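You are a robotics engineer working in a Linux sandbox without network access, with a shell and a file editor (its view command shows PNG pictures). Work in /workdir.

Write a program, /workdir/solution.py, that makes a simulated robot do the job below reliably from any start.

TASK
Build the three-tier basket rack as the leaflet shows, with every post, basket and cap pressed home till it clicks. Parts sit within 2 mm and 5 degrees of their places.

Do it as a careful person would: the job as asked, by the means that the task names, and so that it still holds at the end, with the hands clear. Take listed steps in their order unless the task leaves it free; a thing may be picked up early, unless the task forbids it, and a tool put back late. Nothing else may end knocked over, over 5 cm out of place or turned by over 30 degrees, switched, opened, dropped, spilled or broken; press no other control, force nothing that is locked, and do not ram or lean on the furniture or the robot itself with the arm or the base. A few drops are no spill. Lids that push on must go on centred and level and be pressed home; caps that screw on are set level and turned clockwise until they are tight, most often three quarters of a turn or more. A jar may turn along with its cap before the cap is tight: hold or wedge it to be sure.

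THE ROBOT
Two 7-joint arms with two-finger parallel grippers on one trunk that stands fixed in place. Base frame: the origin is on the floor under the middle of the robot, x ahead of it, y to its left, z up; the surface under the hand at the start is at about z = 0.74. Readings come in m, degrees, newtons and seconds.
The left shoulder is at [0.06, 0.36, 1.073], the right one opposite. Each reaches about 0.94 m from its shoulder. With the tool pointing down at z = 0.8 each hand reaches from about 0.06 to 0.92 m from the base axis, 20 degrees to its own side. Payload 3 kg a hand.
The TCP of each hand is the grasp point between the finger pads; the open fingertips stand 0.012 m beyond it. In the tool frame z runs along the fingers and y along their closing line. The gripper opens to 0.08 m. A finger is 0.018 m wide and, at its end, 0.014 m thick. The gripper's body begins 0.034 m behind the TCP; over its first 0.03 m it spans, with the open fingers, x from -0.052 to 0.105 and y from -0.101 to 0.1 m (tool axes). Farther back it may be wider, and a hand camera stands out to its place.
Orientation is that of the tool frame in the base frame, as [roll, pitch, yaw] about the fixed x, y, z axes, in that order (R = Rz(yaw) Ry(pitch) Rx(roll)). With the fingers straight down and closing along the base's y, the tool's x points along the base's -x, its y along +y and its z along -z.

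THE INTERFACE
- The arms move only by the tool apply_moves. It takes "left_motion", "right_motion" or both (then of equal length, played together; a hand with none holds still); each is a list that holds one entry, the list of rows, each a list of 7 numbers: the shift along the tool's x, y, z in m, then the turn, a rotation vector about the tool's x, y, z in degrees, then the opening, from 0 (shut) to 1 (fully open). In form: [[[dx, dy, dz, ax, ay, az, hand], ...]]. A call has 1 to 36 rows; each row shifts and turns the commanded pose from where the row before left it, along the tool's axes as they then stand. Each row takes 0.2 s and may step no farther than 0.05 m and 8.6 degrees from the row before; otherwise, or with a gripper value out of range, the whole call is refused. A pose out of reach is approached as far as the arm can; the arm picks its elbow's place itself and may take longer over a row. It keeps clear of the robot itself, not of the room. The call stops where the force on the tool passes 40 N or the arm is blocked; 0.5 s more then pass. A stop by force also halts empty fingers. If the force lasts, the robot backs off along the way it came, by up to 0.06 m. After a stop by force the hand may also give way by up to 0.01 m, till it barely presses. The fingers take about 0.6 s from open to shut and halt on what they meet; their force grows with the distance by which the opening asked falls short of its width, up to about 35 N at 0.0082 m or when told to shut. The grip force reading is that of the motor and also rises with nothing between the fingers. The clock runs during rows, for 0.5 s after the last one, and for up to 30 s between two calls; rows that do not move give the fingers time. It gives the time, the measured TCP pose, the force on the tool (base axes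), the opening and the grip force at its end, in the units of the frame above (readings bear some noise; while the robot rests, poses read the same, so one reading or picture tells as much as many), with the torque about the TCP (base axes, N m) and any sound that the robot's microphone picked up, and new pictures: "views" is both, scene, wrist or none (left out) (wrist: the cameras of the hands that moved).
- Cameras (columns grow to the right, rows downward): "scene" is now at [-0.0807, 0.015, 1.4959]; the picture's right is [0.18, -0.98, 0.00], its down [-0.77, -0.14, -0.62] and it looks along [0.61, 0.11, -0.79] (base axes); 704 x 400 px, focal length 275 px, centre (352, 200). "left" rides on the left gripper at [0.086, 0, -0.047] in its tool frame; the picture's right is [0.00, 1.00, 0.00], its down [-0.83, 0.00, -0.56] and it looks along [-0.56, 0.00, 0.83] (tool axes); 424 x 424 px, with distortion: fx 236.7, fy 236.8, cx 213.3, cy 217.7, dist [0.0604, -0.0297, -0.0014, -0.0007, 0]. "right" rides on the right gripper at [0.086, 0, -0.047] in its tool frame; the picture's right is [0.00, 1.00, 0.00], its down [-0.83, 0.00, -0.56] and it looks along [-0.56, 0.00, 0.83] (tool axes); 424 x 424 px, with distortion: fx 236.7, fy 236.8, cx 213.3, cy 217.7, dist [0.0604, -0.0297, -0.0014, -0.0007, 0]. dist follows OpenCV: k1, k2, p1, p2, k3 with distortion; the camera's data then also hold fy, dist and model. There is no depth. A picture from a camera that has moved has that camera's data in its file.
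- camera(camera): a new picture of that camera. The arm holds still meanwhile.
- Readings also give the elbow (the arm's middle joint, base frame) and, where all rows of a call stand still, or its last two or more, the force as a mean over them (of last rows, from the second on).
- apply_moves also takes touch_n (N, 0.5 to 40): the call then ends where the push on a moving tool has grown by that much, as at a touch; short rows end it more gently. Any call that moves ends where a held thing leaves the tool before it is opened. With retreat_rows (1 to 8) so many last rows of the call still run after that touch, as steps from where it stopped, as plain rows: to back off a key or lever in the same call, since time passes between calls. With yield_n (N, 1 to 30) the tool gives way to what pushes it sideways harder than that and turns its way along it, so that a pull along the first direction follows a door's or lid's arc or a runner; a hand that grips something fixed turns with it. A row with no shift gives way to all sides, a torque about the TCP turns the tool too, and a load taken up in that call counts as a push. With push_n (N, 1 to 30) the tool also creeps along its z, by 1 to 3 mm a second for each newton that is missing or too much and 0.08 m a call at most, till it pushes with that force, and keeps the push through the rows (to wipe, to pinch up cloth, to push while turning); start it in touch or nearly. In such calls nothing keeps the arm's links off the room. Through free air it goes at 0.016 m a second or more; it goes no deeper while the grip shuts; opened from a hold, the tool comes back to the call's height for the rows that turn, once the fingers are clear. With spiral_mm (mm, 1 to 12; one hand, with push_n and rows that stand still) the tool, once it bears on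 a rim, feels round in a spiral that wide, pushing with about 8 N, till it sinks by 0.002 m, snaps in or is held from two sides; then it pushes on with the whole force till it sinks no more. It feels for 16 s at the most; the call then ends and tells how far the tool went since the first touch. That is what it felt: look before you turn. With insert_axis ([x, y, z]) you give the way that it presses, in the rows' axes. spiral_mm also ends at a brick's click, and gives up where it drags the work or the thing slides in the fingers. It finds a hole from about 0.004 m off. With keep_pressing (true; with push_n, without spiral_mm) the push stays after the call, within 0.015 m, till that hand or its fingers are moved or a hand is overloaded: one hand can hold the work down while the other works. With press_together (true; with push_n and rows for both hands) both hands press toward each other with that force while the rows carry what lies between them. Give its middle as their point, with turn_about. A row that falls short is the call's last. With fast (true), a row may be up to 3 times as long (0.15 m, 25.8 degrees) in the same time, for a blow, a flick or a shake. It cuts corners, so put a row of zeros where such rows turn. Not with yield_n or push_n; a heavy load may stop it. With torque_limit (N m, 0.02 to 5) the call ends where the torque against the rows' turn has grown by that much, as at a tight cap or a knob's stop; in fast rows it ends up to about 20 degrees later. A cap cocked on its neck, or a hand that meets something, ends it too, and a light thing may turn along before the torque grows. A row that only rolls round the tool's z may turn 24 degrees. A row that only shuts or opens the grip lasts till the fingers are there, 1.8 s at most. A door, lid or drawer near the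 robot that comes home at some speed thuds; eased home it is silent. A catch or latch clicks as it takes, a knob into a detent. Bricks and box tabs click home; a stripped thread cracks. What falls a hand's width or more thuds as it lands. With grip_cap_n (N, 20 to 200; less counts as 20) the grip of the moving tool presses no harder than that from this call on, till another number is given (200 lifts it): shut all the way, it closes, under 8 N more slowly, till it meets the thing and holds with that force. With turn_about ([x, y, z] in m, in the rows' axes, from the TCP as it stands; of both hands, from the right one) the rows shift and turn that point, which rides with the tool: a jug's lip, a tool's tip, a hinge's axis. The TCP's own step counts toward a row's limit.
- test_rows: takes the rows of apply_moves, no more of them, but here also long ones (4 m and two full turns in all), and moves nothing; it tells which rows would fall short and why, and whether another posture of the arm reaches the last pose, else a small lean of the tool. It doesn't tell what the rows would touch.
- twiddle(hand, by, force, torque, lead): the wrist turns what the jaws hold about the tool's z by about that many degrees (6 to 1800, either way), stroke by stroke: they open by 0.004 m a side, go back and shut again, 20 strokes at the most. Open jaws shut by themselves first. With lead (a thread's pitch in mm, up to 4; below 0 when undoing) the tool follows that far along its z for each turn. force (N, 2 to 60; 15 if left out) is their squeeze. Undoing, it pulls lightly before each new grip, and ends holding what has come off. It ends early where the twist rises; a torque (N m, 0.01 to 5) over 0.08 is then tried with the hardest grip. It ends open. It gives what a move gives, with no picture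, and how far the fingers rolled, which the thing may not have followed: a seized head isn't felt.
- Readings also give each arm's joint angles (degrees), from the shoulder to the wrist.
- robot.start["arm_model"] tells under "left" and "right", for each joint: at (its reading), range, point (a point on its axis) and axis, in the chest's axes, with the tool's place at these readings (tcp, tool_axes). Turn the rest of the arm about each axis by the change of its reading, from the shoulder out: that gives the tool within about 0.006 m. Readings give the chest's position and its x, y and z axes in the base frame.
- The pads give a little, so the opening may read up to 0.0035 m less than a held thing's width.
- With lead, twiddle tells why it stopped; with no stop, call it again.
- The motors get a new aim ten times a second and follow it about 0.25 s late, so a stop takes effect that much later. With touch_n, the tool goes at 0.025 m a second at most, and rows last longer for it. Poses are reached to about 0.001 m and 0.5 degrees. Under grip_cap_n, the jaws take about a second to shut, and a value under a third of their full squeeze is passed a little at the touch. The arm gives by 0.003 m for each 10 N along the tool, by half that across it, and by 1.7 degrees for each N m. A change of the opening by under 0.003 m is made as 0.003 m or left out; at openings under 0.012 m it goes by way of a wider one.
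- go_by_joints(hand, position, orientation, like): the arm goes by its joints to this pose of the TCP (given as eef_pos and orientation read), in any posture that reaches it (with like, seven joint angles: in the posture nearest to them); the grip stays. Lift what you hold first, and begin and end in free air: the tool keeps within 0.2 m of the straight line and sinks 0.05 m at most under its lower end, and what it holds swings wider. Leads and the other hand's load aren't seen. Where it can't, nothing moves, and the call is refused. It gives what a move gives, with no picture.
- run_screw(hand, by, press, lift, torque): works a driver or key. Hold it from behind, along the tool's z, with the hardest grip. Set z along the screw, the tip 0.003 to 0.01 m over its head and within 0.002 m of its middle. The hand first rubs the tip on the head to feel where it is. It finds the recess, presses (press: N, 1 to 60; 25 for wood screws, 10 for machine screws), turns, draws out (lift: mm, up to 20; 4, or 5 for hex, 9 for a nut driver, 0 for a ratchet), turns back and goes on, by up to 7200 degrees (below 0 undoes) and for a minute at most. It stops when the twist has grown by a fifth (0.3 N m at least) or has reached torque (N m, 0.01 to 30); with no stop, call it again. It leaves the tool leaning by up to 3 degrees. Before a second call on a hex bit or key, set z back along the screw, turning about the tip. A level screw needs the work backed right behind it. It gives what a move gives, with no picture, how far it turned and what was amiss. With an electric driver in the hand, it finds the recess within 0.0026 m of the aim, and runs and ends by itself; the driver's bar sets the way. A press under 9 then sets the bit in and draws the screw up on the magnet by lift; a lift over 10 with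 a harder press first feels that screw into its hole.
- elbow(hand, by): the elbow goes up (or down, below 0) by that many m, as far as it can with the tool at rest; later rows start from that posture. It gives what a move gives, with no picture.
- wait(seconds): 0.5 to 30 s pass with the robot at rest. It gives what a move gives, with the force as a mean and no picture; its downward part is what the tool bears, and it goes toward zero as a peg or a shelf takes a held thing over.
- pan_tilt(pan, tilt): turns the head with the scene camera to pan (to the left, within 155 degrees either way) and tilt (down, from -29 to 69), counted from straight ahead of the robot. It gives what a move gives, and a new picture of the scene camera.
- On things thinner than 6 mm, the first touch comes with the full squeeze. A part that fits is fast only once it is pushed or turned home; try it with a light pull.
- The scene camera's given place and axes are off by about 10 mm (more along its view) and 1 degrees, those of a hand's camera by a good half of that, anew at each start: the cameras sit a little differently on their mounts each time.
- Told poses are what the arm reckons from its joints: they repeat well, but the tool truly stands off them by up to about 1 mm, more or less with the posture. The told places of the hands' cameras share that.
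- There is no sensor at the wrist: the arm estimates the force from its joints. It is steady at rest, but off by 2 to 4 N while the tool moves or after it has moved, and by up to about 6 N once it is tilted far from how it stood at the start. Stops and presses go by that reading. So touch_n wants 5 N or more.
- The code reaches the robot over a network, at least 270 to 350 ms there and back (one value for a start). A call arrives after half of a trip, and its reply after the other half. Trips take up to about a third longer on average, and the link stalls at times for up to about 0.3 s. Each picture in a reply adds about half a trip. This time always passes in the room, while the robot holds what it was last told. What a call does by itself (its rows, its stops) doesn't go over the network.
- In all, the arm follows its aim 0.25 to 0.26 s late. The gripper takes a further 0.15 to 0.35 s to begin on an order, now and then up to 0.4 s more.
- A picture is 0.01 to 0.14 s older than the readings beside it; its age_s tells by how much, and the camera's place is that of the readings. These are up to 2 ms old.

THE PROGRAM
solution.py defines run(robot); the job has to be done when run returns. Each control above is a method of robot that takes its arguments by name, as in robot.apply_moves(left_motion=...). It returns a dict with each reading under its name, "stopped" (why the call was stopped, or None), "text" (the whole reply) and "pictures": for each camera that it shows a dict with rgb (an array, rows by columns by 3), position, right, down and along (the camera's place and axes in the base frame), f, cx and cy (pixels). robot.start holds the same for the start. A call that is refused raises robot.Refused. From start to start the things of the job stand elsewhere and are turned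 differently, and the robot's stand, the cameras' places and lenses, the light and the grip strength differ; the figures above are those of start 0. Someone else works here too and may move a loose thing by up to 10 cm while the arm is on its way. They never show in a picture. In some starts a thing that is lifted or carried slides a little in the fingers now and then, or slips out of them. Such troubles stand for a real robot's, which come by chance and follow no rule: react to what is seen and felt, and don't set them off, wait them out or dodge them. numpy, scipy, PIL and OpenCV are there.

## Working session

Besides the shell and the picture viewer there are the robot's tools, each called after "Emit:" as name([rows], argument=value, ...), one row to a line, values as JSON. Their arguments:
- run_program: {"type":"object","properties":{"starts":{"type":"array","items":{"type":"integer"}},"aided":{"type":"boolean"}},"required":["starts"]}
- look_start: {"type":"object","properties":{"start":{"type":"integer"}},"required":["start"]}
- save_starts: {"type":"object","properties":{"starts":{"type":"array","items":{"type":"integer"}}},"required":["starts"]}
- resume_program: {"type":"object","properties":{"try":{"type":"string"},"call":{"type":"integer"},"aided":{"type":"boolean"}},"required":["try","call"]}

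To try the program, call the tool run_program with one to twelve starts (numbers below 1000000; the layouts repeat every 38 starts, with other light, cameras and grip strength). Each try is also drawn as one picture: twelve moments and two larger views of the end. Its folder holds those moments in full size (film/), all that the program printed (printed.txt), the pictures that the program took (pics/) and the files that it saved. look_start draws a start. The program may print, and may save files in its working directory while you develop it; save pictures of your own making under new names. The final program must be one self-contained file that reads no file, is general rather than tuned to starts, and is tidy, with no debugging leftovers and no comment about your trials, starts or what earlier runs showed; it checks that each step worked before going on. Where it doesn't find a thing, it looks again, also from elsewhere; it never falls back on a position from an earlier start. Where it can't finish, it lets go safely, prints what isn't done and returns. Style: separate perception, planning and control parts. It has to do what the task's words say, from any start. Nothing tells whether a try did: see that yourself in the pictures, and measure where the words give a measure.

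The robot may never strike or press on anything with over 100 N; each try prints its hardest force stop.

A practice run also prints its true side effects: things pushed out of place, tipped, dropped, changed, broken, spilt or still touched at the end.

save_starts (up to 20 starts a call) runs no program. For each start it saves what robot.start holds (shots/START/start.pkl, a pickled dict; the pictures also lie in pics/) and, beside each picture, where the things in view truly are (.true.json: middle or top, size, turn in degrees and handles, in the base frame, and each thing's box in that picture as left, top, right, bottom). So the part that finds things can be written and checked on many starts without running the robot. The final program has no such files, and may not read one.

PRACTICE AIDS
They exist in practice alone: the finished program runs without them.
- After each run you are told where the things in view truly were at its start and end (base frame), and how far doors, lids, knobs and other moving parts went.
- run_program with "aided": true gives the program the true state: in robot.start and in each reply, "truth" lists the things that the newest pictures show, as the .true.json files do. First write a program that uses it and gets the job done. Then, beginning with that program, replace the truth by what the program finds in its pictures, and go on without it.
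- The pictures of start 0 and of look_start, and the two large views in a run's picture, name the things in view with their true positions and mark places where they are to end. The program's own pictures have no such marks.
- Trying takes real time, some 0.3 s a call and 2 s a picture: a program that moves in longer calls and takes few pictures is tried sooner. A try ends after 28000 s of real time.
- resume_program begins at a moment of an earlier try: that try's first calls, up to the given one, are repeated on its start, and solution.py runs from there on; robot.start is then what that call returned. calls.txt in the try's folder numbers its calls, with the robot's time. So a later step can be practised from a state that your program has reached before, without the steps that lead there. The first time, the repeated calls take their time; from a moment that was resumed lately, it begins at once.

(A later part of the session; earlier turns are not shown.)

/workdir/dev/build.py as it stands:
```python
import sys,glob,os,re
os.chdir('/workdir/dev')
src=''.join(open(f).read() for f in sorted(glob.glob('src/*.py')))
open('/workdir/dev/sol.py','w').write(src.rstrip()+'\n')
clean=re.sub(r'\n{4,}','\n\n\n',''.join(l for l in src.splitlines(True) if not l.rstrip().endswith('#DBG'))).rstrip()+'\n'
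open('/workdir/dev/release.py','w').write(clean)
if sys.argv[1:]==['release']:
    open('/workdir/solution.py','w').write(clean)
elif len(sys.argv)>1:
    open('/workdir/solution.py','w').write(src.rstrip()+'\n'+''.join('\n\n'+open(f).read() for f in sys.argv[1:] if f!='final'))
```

```bash
cd /workdir/dev; grep "pick\|aside\|grip\|TROUBLE\|STOP" ../runs/049_start365/log.txt | cut -c1-120 | head -12; echo; grep "pick\|aside\|grip\|TROUBLE\|STOP\|drag\|wiped\|spot \|hand over\|tab" ../runs/050_start310/log.txt | cut -c1-130
```

```text
  485 pick post (710.4 382.0 749.0 | 0.0 0.0 0.0)
  494    grip post 0.016 [0.4, 0.7, -0.2]
  496 put aside left (674.9 524.9 739.0 | -0.2 0.0 -60.0) [-60.  -0.   0.]
  508 pick pink (810.9 377.6 750.0 | 0.0 0.0 90.5)
  519    grip pink 0.014 [0.4, -0.8, 1.6]
  566 pick post (707.2 441.9 749.0 | 0.0 0.0 0.0)
  579    grip post 0.0162 [-1.9, -0.2, -0.5]
  601 pick post (675.4 524.8 739.1 | -0.2 -0.2 -60.1)
  613    grip post 0.0162 [-1.2, -0.8, 0.0]
  635 pick post (686.2 -291.5 749.0 | 0.0 0.0 0.0)
  653    grip post 0.0162 [-0.1, -0.3, 2.3]
  677 pick post (687.8 -231.5 749.0 | 0.0 0.0 0.0)

 1269 pick divider (480.0 -354.0 748.9 | 0.0 0.0 92.0)
 1290    grip divider 0.002 [1.4, -1.6, 1.9]
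 1329    tab 0.5
 1331 drag divider (488.7 212.6 752.0 | 72.5 -0.2 90.7) left [0.096 0.024 0.   ]
 1354    wiped (608.7 236.0 762.5 | -179.7 -0.1 -179.9) [-2.1, 0.7, 2.8]
 1365    spot [0.608 0.237 0.749] ('divider', '(548.9 224.5 766.8 | 109.2 0.7 90.2)')
 1365 drag divider (548.9 224.5 766.8 | 109.2 0.7 90.2) left [0.036 0.012 0.   ]
 1381    wiped (608.7 236.7 766.0 | -179.6 -0.3 179.9) [-0.3, 0.0, 7.1]
 1393    spot [0.608 0.237 0.749] ('divider', '(559.6 227.5 763.5 | 104.9 0.5 90.4)')
 1393 drag divider (559.6 227.5 763.5 | 104.9 0.5 90.4) left [ 3.60000000e-02 -2.77555756e-17  0.00000000e+00]
 1409    wiped (620.5 227.7 763.8 | 179.9 0.2 -179.9) [-2.4, 1.0, 7.2]
 1422    spot [0.62  0.227 0.749] ('divider', '(568.4 227.6 752.6 | 91.7 -0.3 90.7)')
 1422 drag divider (568.4 227.6 752.6 | 91.7 -0.3 90.7) left [ 3.60000000e-02 -2.77555756e-17  0.00000000e+00]
 1440    wiped (630.2 227.7 763.8 | -179.9 0.1 179.9) [-3.4, -0.6, 8.8]
 1451    spot [0.629 0.228 0.749] ('divider', '(601.3 227.4 752.3 | 92.1 -0.0 90.6)')
 1451 drag divider (601.3 227.4 752.3 | 92.1 -0.0 90.6) left [ 2.40000000e-02 -2.77555756e-17  0.00000000e+00]
 1469    wiped (650.6 227.2 764.0 | 179.9 -0.1 180.0) [-2.6, 0.6, 9.7]
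 1482    spot [0.65  0.227 0.749] ('divider', '(622.4 227.0 752.2 | 91.9 -0.1 90.4)')
 1482 pick divider (622.4 227.0 752.2 | 91.9 -0.1 90.4)
 1482    grasp left hand over 10.0 [-90.   0.   2.] 0.17
 1499    grip divider 0.0356 [0.8, 0.6, 3.6]
 1500 hand over
 1529    grip divider 0.0016 [2.7, -1.7, 2.0]
 1535 hand over
 1563    grip divider 0.002 [4.7, 0.6, 3.3]
 1616    tab 0.0
```

```bash
cd /workdir/dev; python3 build.py final; python3 lint.py; cp -r src /tmp/src_ctx10b; (./py -W ignore dry.py > /tmp/dry.out 2>&1 &) ; sleep 30; cat /tmp/dry.out | cut -c1-150; tail -3 ../solution.py
```

```text
unused []
unused local basket_grasps {'world'}
3046 lines; 0 over 120; max 120
0 left 0 sim 640 aside 1 ho 2 raised 0 rim 1 room 0.004 left t=177 pink | reach -0.063 right t=466 cap []
1 left 0 sim 592 aside 0 ho 0 raised 0 rim 1 room -0.005 left t=185 pink | reach -0.008 left t=187 pink []
    builder.finish()
    left_to_do = builder.world.left_to_do()
    print('Not done: ' + ', '.join(left_to_do) + '.' if left_to_do else 'The rack is built.')
```

Emit:
run_program(starts=[384,381,383,386,388,390,392,395,397,398,400,405])

```text
start 384: the program ran to its end; ended at 1858 s after 1291 calls; force stops 0; side effects: none; picture: runs/051_start384/film.png
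truly, at the start (base frame, m): footed blue basket middle [0.459, -0.002, 0.767], turned -1.0 degrees; white basket divider middle [0.332, 0.255, 0.774], turned -90.0 degrees; white basket divider middle [0.332, -0.355, 0.774], turned -90.0 degrees; pink basket middle [0.529, 0.289, 0.772], turned 94.0 degrees; yellow basket middle [0.561, -0.229, 0.772], turned -79.0 degrees; grey post middle [0.39, 0.345, 0.793], turned 90.0 degrees; grey post middle [0.39, 0.285, 0.793], turned 90.0 degrees; grey post middle [0.39, 0.225, 0.793], turned 90.0 degrees; grey post middle [0.39, 0.165, 0.793], turned 90.0 degrees; grey post middle [0.39, -0.265, 0.793], turned 90.0 degrees; grey post middle [0.39, -0.325, 0.793], turned 90.0 degrees; grey post middle [0.39, -0.385, 0.793], turned 90.0 degrees; grey post middle [0.39, -0.445, 0.793], turned 90.0 degrees; grey dome cap middle [0.347, 0.405, 0.752], turned 3.0 degrees; grey dome cap middle [0.298, 0.108, 0.752], turned 28.0 degrees; grey dome cap middle [0.309, -0.132, 0.752], turned -67.0 degrees
truly, at the end (base frame, m): footed blue basket middle [0.359, -0.045, 0.767], turned -92.0 degrees; white basket divider middle [0.361, -0.011, 0.952], turned -2.0 degrees; white basket divider middle [0.36, -0.354, 0.757], turned -90.0 degrees; pink basket middle [0.359, -0.045, 0.859], turned -92.0 degrees; yellow basket middle [0.359, -0.045, 0.947], turned -92.0 degrees; grey post middle [0.3, 0.061, 0.914], turned 67.0 degrees; grey post middle [0.3, 0.061, 0.826], turned 113.0 degrees; grey post middle [0.293, -0.147, 0.914], turned 109.0 degrees; grey post middle [0.417, -0.151, 0.914], turned 153.0 degrees; grey post middle [0.293, -0.147, 0.826], turned 153.0 degrees; grey dome cap middle [0.3, 0.061, 0.972], turned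 -92.0 degrees; grey dome cap middle [0.424, 0.057, 0.972], turned -24.0 degrees; grey dome cap middle [0.417, -0.151, 0.972], turned -47.0 degrees; grey dome cap middle [0.293, -0.147, 0.972], turned -62.0 degrees; yellow basket board middle [0.448, -0.355, 0.751], turned -90.0 degrees; pink basket board middle [0.444, 0.255, 0.751], turned -90.0 degrees
Trying again: the cap is not where it was.
Trying again: the left arm fell short of its goal.
Trying again: the divider does not go into its slots.
Trying again: the divider is not where it was.
Trying again: the divider cannot be grasped.
Trying again: the divider cannot be grasped.
Trying again: the divider cannot be grasped.
Trying again: the divider cannot be grasped.
Trying again: the divider cannot be grasped.
Trying again: the divider cannot be grasped.
Trying again: the divider cannot be grasped.
Trying again: the divider cannot be grasped.
Not done: divider.

start 381: the program ran to its end; ended at 970 s after 567 calls; force stops 0; side effects: none; picture: runs/051_start381/film.png
truly, at the start (base frame, m): footed blue basket middle [0.552, 0.014, 0.767], turned -162.0 degrees; white basket divider middle [0.432, 0.295, 0.774], turned -87.0 degrees; white basket divider middle [0.43, -0.301, 0.774], turned -89.0 degrees; pink basket middle [0.662, 0.264, 0.772], turned -165.0 degrees; yellow basket middle [0.661, -0.255, 0.772], turned -158.0 degrees; grey post middle [0.484, 0.388, 0.793], turned 93.0 degrees; grey post middle [0.488, 0.328, 0.793], turned 93.0 degrees; grey post middle [0.492, 0.269, 0.793], turned 93.0 degrees; grey post middle [0.495, 0.209, 0.793], turned 93.0 degrees; grey post middle [0.486, -0.211, 0.793], turned 91.0 degrees; grey post middle [0.487, -0.271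, 0.793], turned 91.0 degrees; grey post middle [0.488, -0.331, 0.793], turned 91.0 degrees; grey post middle [0.489, -0.391, 0.793], turned 91.0 degrees; grey dome cap middle [0.573, 0.379, 0.761], turned 91.0 degrees; grey dome cap middle [0.6, 0.436, 0.761], turned 152.0 degrees; grey dome cap middle [0.47, -0.125, 0.752], turned -91.0 degrees
truly, at the end (base frame, m): footed blue basket middle [0.632, 0.012, 0.767], turned 90.0 degrees; white basket divider middle [0.632, 0.046, 0.952], turned 1.0 degrees; white basket divider middle [0.631, -0.022, 0.952], turned -179.0 degrees; pink basket middle [0.632, 0.012, 0.859], turned 90.0 degrees; yellow basket middle [0.632, 0.012, 0.947], turned -90.0 degrees; grey post middle [0.57, 0.116, 0.914], turned 74.0 degrees; grey post middle [0.569, 0.116, 0.826], turned 104.0 degrees; grey post middle [0.694, 0.117, 0.914], turned 74.0 degrees; grey post middle [0.695, -0.091, 0.826], turned 155.0 degrees; grey post middle [0.571, -0.092, 0.914], turned 111.0 degrees; grey post middle [0.695, -0.091, 0.914], turned 156.0 degrees; grey post middle [0.571, -0.092, 0.826], turned 156.0 degrees; grey dome cap middle [0.57, 0.116, 0.972], turned 71.0 degrees; grey dome cap middle [0.694, 0.117, 0.972], turned 131.0 degrees; grey dome cap middle [0.571, -0.092, 0.972], turned 50.0 degrees; grey dome cap middle [0.695, -0.091, 0.972], turned -107.0 degrees
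The rack is built.

start 383: the program ran to its end; ended at 1417 s after 877 calls; force stops 0; side effects: none; picture: runs/051_start383/film.png
truly, at the start (base frame, m): footed blue basket middle [0.628, 0.102, 0.767], turned -128.0 degrees; white basket divider middle [0.43, 0.401, 0.774], turned -89.0 degrees; white basket divider middle [0.451, -0.203, 0.774], turned -95.0 degrees; pink basket middle [0.667, 0.437, 0.772], turned 29.0 degrees; yellow basket middle [0.669, -0.201, 0.772], turned 162.0 degrees; grey post middle [0.487, 0.492, 0.793], turned 91.0 degrees; grey post middle [0.488, 0.432, 0.793], turned 91.0 degrees; grey post middle [0.489, 0.372, 0.793], turned 91.0 degrees; grey post middle [0.49, 0.312, 0.793], turned 91.0 degrees; grey post middle [0.518, -0.119, 0.793], turned 85.0 degrees; grey post middle [0.512, -0.178, 0.793], turned 85.0 degrees; grey post middle [0.506, -0.238, 0.793], turned 85.0 degrees; grey post middle [0.501, -0.298, 0.793], turned 85.0 degrees; grey dome cap middle [0.402, 0.555, 0.752], turned -13.0 degrees; grey dome cap middle [0.416, 0.278, 0.761], turned 132.0 degrees; grey dome cap middle [0.453, 0.089, 0.752], turned -161.0 degrees
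truly, at the end (base frame, m): footed blue basket middle [0.616, 0.097, 0.767], turned 91.0 degrees; white basket divider middle [0.616, 0.131, 0.952], turned 1.0 degrees; white basket divider middle [0.616, 0.063, 0.952], turned -179.0 degrees; pink basket middle [0.616, 0.097, 0.859], turned 91.0 degrees; yellow basket middle [0.616, 0.097, 0.947], turned -89.0 degrees; grey post middle [0.553, 0.2, 0.826], turned 116.0 degrees; grey post middle [0.553, 0.2, 0.914], turned 171.0 degrees; grey post middle [0.677, 0.202, 0.914], turned 117.0 degrees; grey post middle [0.68, -0.006, 0.826], turned 76.0 degrees; grey post middle [0.556, -0.008, 0.914], turned 105.0 degrees; grey post middle [0.68, -0.006, 0.914], turned 76.0 degrees; grey post middle [0.556, -0.008, 0.826], turned 75.0 degrees; grey dome cap middle [0.677, 0.202, 0.972], turned -17.0 degrees; grey dome cap middle [0.553, 0.2, 0.972], turned 67.0 degrees; grey dome cap middle [0.68, -0.006, 0.972], turned -103.0 degrees; grey dome cap middle [0.556, -0.008, 0.972], turned 60.0 degrees
Trying again: the pink basket slipped out of the fingers.
Trying again: the pink basket slipped out of the fingers.
Trying again: the post slipped out of the fingers.
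The rack is built.

start 386: the program ran to its end; ended at 1104 s after 660 calls; force stops 0; side effects: none; picture: runs/051_start386/film.png
truly, at the start (base frame, m): footed blue basket middle [0.672, -0.058, 0.767], turned -162.0 degrees; white basket divider middle [0.482, 0.255, 0.774], turned -90.0 degrees; white basket divider middle [0.482, -0.355, 0.774], turned -90.0 degrees; pink basket middle [0.734, 0.269, 0.772], turned 48.0 degrees; yellow basket middle [0.718, -0.4, 0.772], turned -77.0 degrees; grey post middle [0.54, 0.345, 0.793], turned 90.0 degrees; grey post middle [0.54, 0.285, 0.793], turned 90.0 degrees; grey post middle [0.54, 0.225, 0.793], turned 90.0 degrees; grey post middle [0.54, 0.165, 0.793], turned 90.0 degrees; grey post middle [0.54, -0.265, 0.793], turned 90.0 degrees; grey post middle [0.54, -0.325, 0.793], turned 90.0 degrees; grey post middle [0.54, -0.385, 0.793], turned 90.0 degrees; grey post middle [0.54, -0.445, 0.793], turned 90.0 degrees; grey dome cap middle [0.437, 0.13, 0.752], turned 9.0 degrees; grey dome cap middle [0.424, 0.221, 0.753], turned -128.0 degrees; grey dome cap middle [0.461, -0.122, 0.752], turned -170.0 degrees
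truly, at the end (base frame, m): footed blue basket middle [0.637, -0.041, 0.767], turned -92.0 degrees; white basket divider middle [0.639, -0.007, 0.952], turned -2.0 degrees; white basket divider middle [0.635, -0.075, 0.952], turned 178.0 degrees; pink basket middle [0.637, -0.041, 0.859], turned 88.0 degrees; yellow basket middle [0.637, -0.041, 0.947], turned -92.0 degrees; grey post middle [0.579, 0.065, 0.914], turned 67.0 degrees; grey post middle [0.579, 0.065, 0.826], turned 113.0 degrees; grey post middle [0.703, 0.061, 0.914], turned 68.0 degrees; grey post middle [0.695, -0.147, 0.826], turned 153.0 degrees; grey post middle [0.571, -0.143, 0.914], turned 107.0 degrees; grey post middle [0.695, -0.147, 0.914], turned 153.0 degrees; grey post middle [0.571, -0.143, 0.826], turned 153.0 degrees; grey dome cap middle [0.703, 0.061, 0.972], turned -43.0 degrees; grey dome cap middle [0.579, 0.065, 0.972], turned -116.0 degrees; grey dome cap middle [0.695, -0.147, 0.972], turned -153.0 degrees; grey dome cap middle [0.571, -0.143, 0.972], turned 7.0 degrees
The rack is built.

start 388: the program ran to its end; ended at 1136 s after 657 calls; force stops 0; side effects: none; picture: runs/051_start388/film.png
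truly, at the start (base frame, m): footed blue basket middle [0.678, -0.066, 0.767], turned -22.0 degrees; white basket divider middle [0.509, 0.257, 0.774], turned -98.0 degrees; white basket divider middle [0.466, -0.36, 0.774], turned -87.0 degrees; pink basket middle [0.691, 0.203, 0.772], turned 85.0 degrees; yellow basket middle [0.715, -0.398, 0.772], turned 166.0 degrees; grey post middle [0.579, 0.338, 0.793], turned 82.0 degrees; grey post middle [0.57, 0.278, 0.793], turned 82.0 degrees; grey post middle [0.562, 0.219, 0.793], turned 82.0 degrees; grey post middle [0.553, 0.16, 0.793], turned 82.0 degrees; grey post middle [0.519, -0.267, 0.793], turned 93.0 degrees; grey post middle [0.522, -0.327, 0.793], turned 93.0 degrees; grey post middle [0.525, -0.386, 0.793], turned 93.0 degrees; grey post middle [0.528, -0.446, 0.793], turned 93.0 degrees; grey dome cap middle [0.432, 0.255, 0.752], turned 148.0 degrees; grey dome cap middle [0.471, 0.193, 0.761], turned -76.0 degrees; grey dome cap middle [0.509, -0.077, 0.752], turned 117.0 degrees
truly, at the end (base frame, m): footed blue basket middle [0.639, -0.064, 0.767], turned -91.0 degrees; white basket divider middle [0.638, -0.03, 0.952], turned -1.0 degrees; white basket divider middle [0.639, -0.098, 0.952], turned 179.0 degrees; pink basket middle [0.639, -0.064, 0.859], turned 89.0 degrees; yellow basket middle [0.639, -0.064, 0.947], turned -91.0 degrees; grey post middle [0.579, 0.041, 0.914], turned 61.0 degrees; grey post middle [0.703, 0.039, 0.914], turned 36.0 degrees; grey post middle [0.579, 0.041, 0.826], turned 31.0 degrees; grey post middle [0.699, -0.169, 0.826], turned 142.0 degrees; grey post middle [0.575, -0.167, 0.826], turned 143.0 degrees; grey post middle [0.575, -0.167, 0.914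], turned 113.0 degrees; grey post middle [0.699, -0.169, 0.914], turned 142.0 degrees; grey dome cap middle [0.703, 0.039, 0.972], turned 127.0 degrees; grey dome cap middle [0.579, 0.041, 0.972], turned -97.0 degrees; grey dome cap middle [0.699, -0.169, 0.972], turned -164.0 degrees; grey dome cap middle [0.575, -0.167, 0.972], turned -107.0 degrees
The rack is built.

start 390: the program ran to its end; ended at 916 s after 561 calls; force stops 0; side effects: none; picture: runs/051_start390/film.png
truly, at the start (base frame, m): footed blue basket middle [0.588, -0.028, 0.767], turned 11.0 degrees; white basket divider middle [0.482, 0.305, 0.774], turned -90.0 degrees; white basket divider middle [0.492, -0.317, 0.774], turned -91.0 degrees; pink basket middle [0.746, 0.334, 0.771], turned 77.0 degrees; yellow basket middle [0.746, -0.309, 0.772], turned -103.0 degrees; grey post middle [0.54, 0.395, 0.793], turned 90.0 degrees; grey post middle [0.54, 0.335, 0.793], turned 90.0 degrees; grey post middle [0.54, 0.275, 0.793], turned 90.0 degrees; grey post middle [0.54, 0.215, 0.793], turned 90.0 degrees; grey post middle [0.551, -0.228, 0.793], turned 89.0 degrees; grey post middle [0.551, -0.288, 0.793], turned 89.0 degrees; grey post middle [0.55, -0.348, 0.793], turned 89.0 degrees; grey post middle [0.549, -0.408, 0.793], turned 89.0 degrees; grey dome cap middle [0.507, 0.171, 0.761], turned -152.0 degrees; grey dome cap middle [0.438, 0.193, 0.752], turned 169.0 degrees; grey dome cap middle [0.475, -0.199, 0.761], turned 109.0 degrees
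truly, at the end (base frame, m): footed blue basket middle [0.658, -0.018, 0.767], turned 91.0 degrees; white basket divider middle [0.658, 0.016, 0.952], turned 1.0 degrees; white basket divider middle [0.659, -0.052, 0.952], turned -179.0 degrees; pink basket middle [0.658, -0.018, 0.859], turned -89.0 degrees; yellow basket middle [0.658, -0.018, 0.947], turned -89.0 degrees; grey post middle [0.594, 0.085, 0.914], turned 70.0 degrees; grey post middle [0.594, 0.085, 0.826], turned 116.0 degrees; grey post middle [0.718, 0.087, 0.914], turned 71.0 degrees; grey post middle [0.721, -0.121, 0.826], turned 156.0 degrees; grey post middle [0.597, -0.123, 0.914], turned 109.0 degrees; grey post middle [0.721, -0.121, 0.914], turned 154.0 degrees; grey post middle [0.597, -0.123, 0.826], turned 155.0 degrees; grey dome cap middle [0.594, 0.085, 0.972], turned -143.0 degrees; grey dome cap middle [0.718, 0.087, 0.972], turned 120.0 degrees; grey dome cap middle [0.597, -0.123, 0.972], turned 173.0 degrees; grey dome cap middle [0.721, -0.121, 0.972], turned -29.0 degrees
The rack is built.

start 392: the program ran to its end; ended at 1004 s after 642 calls; force stops 0; side effects: none; picture: runs/051_start392/film.png
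truly, at the start (base frame, m): footed blue basket middle [0.527, 0.063, 0.767], turned -20.0 degrees; white basket divider middle [0.443, 0.345, 0.774], turned -89.0 degrees; white basket divider middle [0.448, -0.231, 0.774], turned -85.0 degrees; pink basket middle [0.66, 0.346, 0.772], turned -19.0 degrees; yellow basket middle [0.683, -0.263, 0.772], turned -176.0 degrees; grey post middle [0.5, 0.436, 0.793], turned 91.0 degrees; grey post middle [0.501, 0.376, 0.793], turned 91.0 degrees; grey post middle [0.502, 0.316, 0.793], turned 91.0 degrees; grey post middle [0.502, 0.256, 0.793], turned 91.0 degrees; grey post middle [0.498, -0.136, 0.793], turned 95.0 degrees; grey post middle [0.503, -0.196, 0.793], turned 95.0 degrees; grey post middle [0.508, -0.256, 0.793], turned 95.0 degrees; grey post middle [0.513, -0.316, 0.793], turned 95.0 degrees; grey dome cap middle [0.387, 0.272, 0.752], turned -89.0 degrees; grey dome cap middle [0.388, 0.353, 0.752], turned -107.0 degrees; grey dome cap middle [0.463, -0.127, 0.761], turned 95.0 degrees
truly, at the end (base frame, m): footed blue basket middle [0.634, 0.056, 0.767], turned 90.0 degrees; white basket divider middle [0.633, 0.09, 0.952], turned 1.0 degrees; white basket divider middle [0.635, 0.022, 0.952], turned -179.0 degrees; pink basket middle [0.634, 0.056, 0.859], turned -90.0 degrees; yellow basket middle [0.634, 0.056, 0.947], turned 90.0 degrees; grey post middle [0.571, 0.16, 0.914], turned 71.0 degrees; grey post middle [0.571, 0.16, 0.826], turned 116.0 degrees; grey post middle [0.695, 0.161, 0.914], turned 71.0 degrees; grey post middle [0.696, -0.047, 0.826], turned 144.0 degrees; grey post middle [0.572, -0.048, 0.826], turned 145.0 degrees; grey post middle [0.572, -0.048, 0.914],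 turned 116.0 degrees; grey post middle [0.696, -0.047, 0.914], turned 144.0 degrees; grey dome cap middle [0.695, 0.161, 0.972], turned -109.0 degrees; grey dome cap middle [0.571, 0.16, 0.972], turned -126.0 degrees; grey dome cap middle [0.572, -0.048, 0.972], turned 116.0 degrees; grey dome cap middle [0.696, -0.047, 0.972], turned -134.0 degrees
Trying again: the fingers missed the cap.
The rack is built.

start 395: the program ran to its end; ended at 921 s after 568 calls; force stops 0; side effects: none; picture: runs/051_start395/film.png
truly, at the start (base frame, m): footed blue basket middle [0.654, 0.1, 0.767], turned 179.0 degrees; white basket divider middle [0.53, 0.361, 0.774], turned -86.0 degrees; white basket divider middle [0.545, -0.264, 0.774], turned -90.0 degrees; pink basket middle [0.737, 0.376, 0.772], turned -90.0 degrees; yellow basket middle [0.806, -0.294, 0.772], turned 157.0 degrees; grey post middle [0.582, 0.455, 0.793], turned 94.0 degrees; grey post middle [0.586, 0.395, 0.793], turned 94.0 degrees; grey post middle [0.59, 0.335, 0.793], turned 94.0 degrees; grey post middle [0.595, 0.275, 0.793], turned 94.0 degrees; grey post middle [0.603, -0.174, 0.793], turned 90.0 degrees; grey post middle [0.603, -0.234, 0.793], turned 90.0 degrees; grey post middle [0.604, -0.294, 0.793], turned 90.0 degrees; grey post middle [0.604, -0.354, 0.793], turned 90.0 degrees; grey dome cap middle [0.516, 0.492, 0.761], turned -92.0 degrees; grey dome cap middle [0.509, 0.28, 0.761], turned -170.0 degrees; grey dome cap middle [0.552, -0.02, 0.752], turned -7.0 degrees
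truly, at the end (base frame, m): footed blue basket middle [0.672, 0.043, 0.767], turned 88.0 degrees; white basket divider middle [0.673, 0.077, 0.952], turned -2.0 degrees; pink basket middle [0.672, 0.043, 0.859], turned -92.0 degrees; yellow basket middle [0.672, 0.043, 0.947], turned 88.0 degrees; grey post middle [0.614, 0.15, 0.914], turned 71.0 degrees; grey post middle [0.614, 0.15, 0.826], turned 101.0 degrees; grey post middle [0.738, 0.144, 0.914], turned 71.0 degrees; grey post middle [0.729, -0.063, 0.826], turned 152.0 degrees; grey post middle [0.605, -0.058, 0.914], turned 109.0 degrees; grey post middle [0.729, -0.063, 0.914], turned 152.0 degrees; grey post middle [0.605, -0.058, 0.826], turned 153.0 degrees; grey dome cap middle [0.738, 0.144, 0.972], turned -55.0 degrees; grey dome cap middle [0.614, 0.15, 0.972], turned 168.0 degrees; grey dome cap middle [0.729, -0.063, 0.972], turned 70.0 degrees; grey dome cap middle [0.605, -0.058, 0.972], turned -59.0 degrees
The rack is built.

start 397: the program ran to its end; ended at 1057 s after 638 calls; force stops 0; side effects: none; picture: runs/051_start397/film.png
truly, at the start (base frame, m): footed blue basket middle [0.566, 0.01, 0.767], turned 3.0 degrees; white basket divider middle [0.492, 0.325, 0.774], turned -94.0 degrees; white basket divider middle [0.482, -0.305, 0.774], turned -90.0 degrees; pink basket middle [0.732, 0.256, 0.772], turned -21.0 degrees; yellow basket middle [0.747, -0.314, 0.771], turned -3.0 degrees; grey post middle [0.557, 0.41, 0.793], turned 86.0 degrees; grey post middle [0.552, 0.351, 0.793], turned 86.0 degrees; grey post middle [0.548, 0.291, 0.793], turned 86.0 degrees; grey post middle [0.543, 0.231, 0.793], turned 86.0 degrees; grey post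 middle [0.54, -0.215, 0.793], turned 90.0 degrees; grey post middle [0.54, -0.275, 0.793], turned 90.0 degrees; grey post middle [0.54, -0.335, 0.793], turned 90.0 degrees; grey post middle [0.54, -0.395, 0.793], turned 90.0 degrees; grey dome cap middle [0.437, 0.263, 0.752], turned -114.0 degrees; grey dome cap middle [0.486, 0.155, 0.752], turned 122.0 degrees; grey dome cap middle [0.521, -0.156, 0.752], turned -8.0 degrees
truly, at the end (base frame, m): footed blue basket middle [0.666, 0.017, 0.767], turned 90.0 degrees; white basket divider middle [0.667, 0.051, 0.952], turned 0.0 degrees; white basket divider middle [0.665, -0.017, 0.952], turned -180.0 degrees; pink basket middle [0.666, 0.017, 0.859], turned -90.0 degrees; yellow basket middle [0.666, 0.017, 0.947], turned 90.0 degrees; grey post middle [0.605, 0.122, 0.914], turned 65.0 degrees; grey post middle [0.605, 0.122, 0.826], turned 36.0 degrees; grey post middle [0.729, 0.121, 0.914], turned 65.0 degrees; grey post middle [0.728, -0.087, 0.826], turned 155.0 degrees; grey post middle [0.604, -0.086, 0.914], turned 110.0 degrees; grey post middle [0.728, -0.087, 0.914], turned 154.0 degrees; grey post middle [0.604, -0.086, 0.826], turned 110.0 degrees; grey dome cap middle [0.604, -0.086, 0.972], turned -125.0 degrees; grey dome cap middle [0.605, 0.122, 0.972], turned 102.0 degrees; grey dome cap middle [0.729, 0.121, 0.972], turned -43.0 degrees; grey dome cap middle [0.728, -0.087, 0.972], turned 53.0 degrees
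The rack is built.

start 398: the program ran to its end; ended at 889 s after 552 calls; force stops 0; side effects: none; picture: runs/051_start398/film.png
truly, at the start (base frame, m): footed blue basket middle [0.675, -0.009, 0.767], turned -7.0 degrees; white basket divider middle [0.478, 0.296, 0.774], turned -90.0 degrees; white basket divider middle [0.475, -0.293, 0.774], turned -93.0 degrees; pink basket middle [0.727, 0.309, 0.772], turned 59.0 degrees; yellow basket middle [0.72, -0.244, 0.772], turned -28.0 degrees; grey post middle [0.535, 0.387, 0.793], turned 90.0 degrees; grey post middle [0.535, 0.327, 0.793], turned 90.0 degrees; grey post middle [0.536, 0.267, 0.793], turned 90.0 degrees; grey post middle [0.536, 0.207, 0.793], turned 90.0 degrees; grey post middle [0.537, -0.206, 0.793], turned 87.0 degrees; grey post middle [0.534, -0.266, 0.793], turned 87.0 degrees; grey post middle [0.531, -0.326, 0.793], turned 87.0 degrees; grey post middle [0.528, -0.386, 0.793], turned 87.0 degrees; grey dome cap middle [0.522, 0.452, 0.752], turned 60.0 degrees; grey dome cap middle [0.497, 0.208, 0.761], turned -139.0 degrees; grey dome cap middle [0.494, -0.068, 0.752], turned 72.0 degrees
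truly, at the end (base frame, m): footed blue basket middle [0.669, 0.017, 0.767], turned 89.0 degrees; white basket divider middle [0.671, 0.051, 0.952], turned -1.0 degrees; pink basket middle [0.669, 0.017, 0.859], turned -91.0 degrees; yellow basket middle [0.669, 0.017, 0.947], turned 89.0 degrees; grey post middle [0.61, 0.123, 0.914], turned 69.0 degrees; grey post middle [0.734, 0.12, 0.914], turned 114.0 degrees; grey post middle [0.61, 0.123, 0.826], turned 114.0 degrees; grey post middle [0.729, -0.088, 0.826], turned 76.0 degrees; grey post middle [0.605, -0.085, 0.826], turned 76.0 degrees; grey post middle [0.605, -0.085, 0.914], turned 106.0 degrees; grey post middle [0.729, -0.088, 0.914], turned 150.0 degrees; grey dome cap middle [0.734, 0.12, 0.972], turned 38.0 degrees; grey dome cap middle [0.61, 0.123, 0.972], turned -161.0 degrees; grey dome cap middle [0.605, -0.085, 0.972], turned 123.0 degrees; yellow basket board middle [0.586, -0.298, 0.751], turned -93.0 degrees; pink basket board middle [0.591, 0.297, 0.751], turned -90.0 degrees
The rack is built.

start 400: the program ran to its end; ended at 1298 s after 830 calls; force stops 0; side effects: none; picture: runs/051_start400/film.png
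truly, at the start (base frame, m): footed blue basket middle [0.778, -0.002, 0.767], turned 99.0 degrees; white basket divider middle [0.605, 0.299, 0.774], turned -90.0 degrees; white basket divider middle [0.571, -0.297, 0.774], turned -93.0 degrees; pink basket middle [0.837, 0.295, 0.772], turned -98.0 degrees; yellow basket middle [0.808, -0.321, 0.772], turned -51.0 degrees; grey post middle [0.663, 0.389, 0.793], turned 90.0 degrees; grey post middle [0.663, 0.329, 0.793], turned 90.0 degrees; grey post middle [0.663, 0.269, 0.793], turned 90.0 degrees; grey post middle [0.664, 0.209, 0.793], turned 90.0 degrees; grey post middle [0.635, -0.21, 0.793], turned 87.0 degrees; grey post middle [0.631, -0.27, 0.793], turned 87.0 degrees; grey post middle [0.628, -0.33, 0.793], turned 87.0 degrees; grey post middle [0.624, -0.39, 0.793], turned 87.0 degrees; grey dome cap middle [0.588, 0.426, 0.761], turned 11.0 degrees; grey dome cap middle [0.637, 0.17, 0.761], turned 32.0 degrees; grey dome cap middle [0.537, -0.104, 0.752], turned 55.0 degrees
truly, at the end (base frame, m): footed blue basket middle [0.679, 0.001, 0.767], turned 88.0 degrees; white basket divider middle [0.681, 0.035, 0.952], turned -1.0 degrees; white basket divider middle [0.679, -0.033, 0.952], turned 179.0 degrees; pink basket middle [0.679, 0.001, 0.859], turned -91.0 degrees; yellow basket middle [0.679, 0.001, 0.947], turned -91.0 degrees; grey post middle [0.62, 0.107, 0.914], turned 69.0 degrees; grey post middle [0.62, 0.107, 0.826], turned 114.0 degrees; grey post middle [0.744, 0.103, 0.914], turned 69.0 degrees; grey post middle [0.738, -0.104, 0.826], turned 75.0 degrees; grey post middle [0.614, -0.101, 0.914], turned 105.0 degrees; grey post middle [0.738, -0.104, 0.914], turned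 75.0 degrees; grey post middle [0.614, -0.101, 0.826], turned 75.0 degrees; grey dome cap middle [0.744, 0.104, 0.972], turned 35.0 degrees; grey dome cap middle [0.62, 0.107, 0.972], turned 130.0 degrees; grey dome cap middle [0.738, -0.104, 0.972], turned 77.0 degrees; grey dome cap middle [0.614, -0.101, 0.972], turned 124.0 degrees
Trying again: the cap slipped out of the fingers.
Trying again: the cap slipped out of the fingers.
The rack is built.

start 405: the program ran to its end; ended at 1104 s after 713 calls; force stops 0; side effects: none; picture: runs/051_start405/film.png
truly, at the start (base frame, m): footed blue basket middle [0.61, 0.025, 0.767], turned -161.0 degrees; white basket divider middle [0.561, 0.364, 0.774], turned -96.0 degrees; white basket divider middle [0.538, -0.261, 0.774], turned -88.0 degrees; pink basket middle [0.775, 0.32, 0.772], turned -55.0 degrees; yellow basket middle [0.779, -0.303, 0.772], turned -11.0 degrees; grey post middle [0.628, 0.448, 0.793], turned 84.0 degrees; grey post middle [0.622, 0.388, 0.793], turned 84.0 degrees; grey post middle [0.616, 0.328, 0.793], turned 84.0 degrees; grey post middle [0.61, 0.268, 0.793], turned 84.0 degrees; grey post middle [0.593, -0.169, 0.793], turned 92.0 degrees; grey post middle [0.595, -0.229, 0.793], turned 92.0 degrees; grey post middle [0.597, -0.289, 0.793], turned 92.0 degrees; grey post middle [0.599, -0.349, 0.793], turned 92.0 degrees; grey dome cap middle [0.583, 0.534, 0.752], turned 93.0 degrees; grey dome cap middle [0.485, 0.453, 0.752], turned 59.0 degrees; grey dome cap middle [0.467, -0.156, 0.752], turned 171.0 degrees
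truly, at the end (base frame, m): footed blue basket middle [0.68, 0.041, 0.767], turned -91.0 degrees; white basket divider middle [0.681, 0.075, 0.952], turned -1.0 degrees; white basket divider middle [0.679, 0.007, 0.952], turned 179.0 degrees; pink basket middle [0.68, 0.041, 0.859], turned -91.0 degrees; yellow basket middle [0.68, 0.041, 0.947], turned -91.0 degrees; grey post middle [0.619, 0.146, 0.914], turned 64.0 degrees; grey post middle [0.743, 0.144, 0.914], turned 34.0 degrees; grey post middle [0.619, 0.146, 0.826], turned 33.0 degrees; grey post middle [0.74, -0.064, 0.826], turned 141.0 degrees; grey post middle [0.616, -0.062, 0.914], turned 111.0 degrees; grey post middle [0.74, -0.064, 0.914], turned 155.0 degrees; grey post middle [0.617, -0.062, 0.826], turned 156.0 degrees; grey dome cap middle [0.616, -0.062, 0.972], turned -43.0 degrees; grey dome cap middle [0.743, 0.144, 0.972], turned 38.0 degrees; grey dome cap middle [0.619, 0.146, 0.972], turned 93.0 degrees; grey dome cap middle [0.74, -0.064, 0.972], turned 106.0 degrees
Trying again: the cap slipped out of the fingers.
The rack is built.
```

```bash
cd /workdir; cat /tmp/dry.out | tail -45; ls runs/051_start384; grep -v '^#' runs/051_start384/printed.txt | head -60
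```

```text
0 left 0 sim 640 aside 1 ho 2 raised 0 rim 1 room 0.004 left t=177 pink | reach -0.063 right t=466 cap []
1 left 0 sim 592 aside 0 ho 0 raised 0 rim 1 room -0.005 left t=185 pink | reach -0.008 left t=187 pink []
2 left 0 sim 587 aside 0 ho 0 raised 0 rim 0  []
3 left 0 sim 580 aside 0 ho 0 raised 0 rim 1  []
4 left 0 sim 740 aside 5 ho 0 raised 0 rim 1 room 0.006 left t=11 blue | reach 0.004 right t=692 divider []
5 left 0 sim 602 aside 0 ho 0 raised 0 rim 0 reach 0.006 right t=328 yellow []
6 left 0 sim 662 aside 2 ho 2 raised 0 rim 0 reach -0.062 left t=479 cap []
7 left 0 sim 650 aside 2 ho 0 raised 0 rim 0 room 0.002 right t=10 blue | reach 0.004 right t=347 yellow []
8 left 0 sim 619 aside 1 ho 0 raised 0 rim 0 room 0.003 left t=178 pink | reach -0.001 left t=177 pink []
9 left 0 sim 614 aside 1 ho 0 raised 0 rim 0 reach -0.001 right t=330 yellow []
10 left 0 sim 594 aside 0 ho 0 raised 0 rim 1 reach -0.007 left t=182 pink []
11 left 0 sim 707 aside 5 ho 0 raised 0 rim 0 room -0.005 left t=184 pink []
12 left 0 sim 590 aside 0 ho 0 raised 0 rim 1 room 0.005 right t=423 cap []
13 left 0 sim 651 aside 1 ho 2 raised 0 rim 0 room 0.006 left t=161 pink | reach -0.055 right t=476 cap []
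14 left 0 sim 590 aside 0 ho 0 raised 0 rim 2 room 0.006 left t=450 cap | reach 0.004 right t=323 yellow []
15 left 0 sim 612 aside 1 ho 0 raised 0 rim 0 reach -0.000 right t=346 yellow []
16 left 0 sim 620 aside 2 ho 0 raised 0 rim 0  []
17 left 0 sim 598 aside 0 ho 0 raised 0 rim 2 reach 0.002 right t=323 yellow []
18 left 0 sim 587 aside 0 ho 0 raised 0 rim 2  []
19 left 0 sim 676 aside 2 ho 2 raised 0 rim 0 room 0.003 left t=12 blue | reach -0.046 right t=504 cap []
20 left 0 sim 652 aside 2 ho 0 raised 0 rim 0  []
21 left 0 sim 588 aside 0 ho 0 raised 0 rim 0 reach 0.004 left t=153 pink []
22 left 0 sim 589 aside 0 ho 0 raised 0 rim 0 reach 0.005 right t=318 yellow []
23 left 0 sim 655 aside 2 ho 0 raised 2 rim 0 room 0.003 left t=213 pink | reach -0.004 right t=384 yellow []
24 left 0 sim 581 aside 0 ho 0 raised 0 rim 0 reach -0.005 left t=173 pink []
25 left 0 sim 708 aside 2 ho 4 raised 0 rim 0 reach -0.053 right t=436 cap []
26 left 0 sim 614 aside 1 ho 0 raised 0 rim 0  []
27 left 0 sim 627 aside 1 ho 0 raised 0 rim 0 reach -0.005 left t=206 pink []
28 left 0 sim 580 aside 0 ho 0 raised 0 rim 0  []
29 left 0 sim 615 aside 1 ho 0 raised 0 rim 1 room 0.002 left t=468 cap []
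30 left 0 sim 624 aside 1 ho 0 raised 0 rim 0 reach 0.004 right t=337 yellow []
31 left 0 sim 656 aside 2 ho 2 raised 0 rim 1 reach -0.045 right t=481 cap []
32 left 0 sim 615 aside 1 ho 0 raised 0 rim 0 room 0.005 left t=175 pink | reach -0.002 right t=344 yellow []
33 left 0 sim 591 aside 0 ho 0 raised 0 rim 1 room 0.005 right t=15 blue | reach -0.007 left t=184 pink []
34 left 0 sim 717 aside 3 ho 2 raised 0 rim 1 reach -0.053 right t=29 blue []
35 left 0 sim 586 aside 0 ho 0 raised 0 rim 0  []
36 left 0 sim 594 aside 0 ho 0 raised 0 rim 0  []
37 left 0 sim 714 aside 3 ho 2 raised 0 rim 0 reach -0.044 left t=523 cap []
calls.txt
events.pkl
film
film.png
log.txt
pics
printed.txt
solution.py
Trying again: the cap is not where it was.
Trying again: the left arm fell short of its goal.
Trying again: the divider does not go into its slots.
Trying again: the divider is not where it was.
Trying again: the divider cannot be grasped.
Trying again: the divider cannot be grasped.
Trying again: the divider cannot be grasped.
Trying again: the divider cannot be grasped.
Trying again: the divider cannot be grasped.
Trying again: the divider cannot be grasped.
Trying again: the divider cannot be grasped.
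Trying again: the divider cannot be grasped.
Not done: divider.
```

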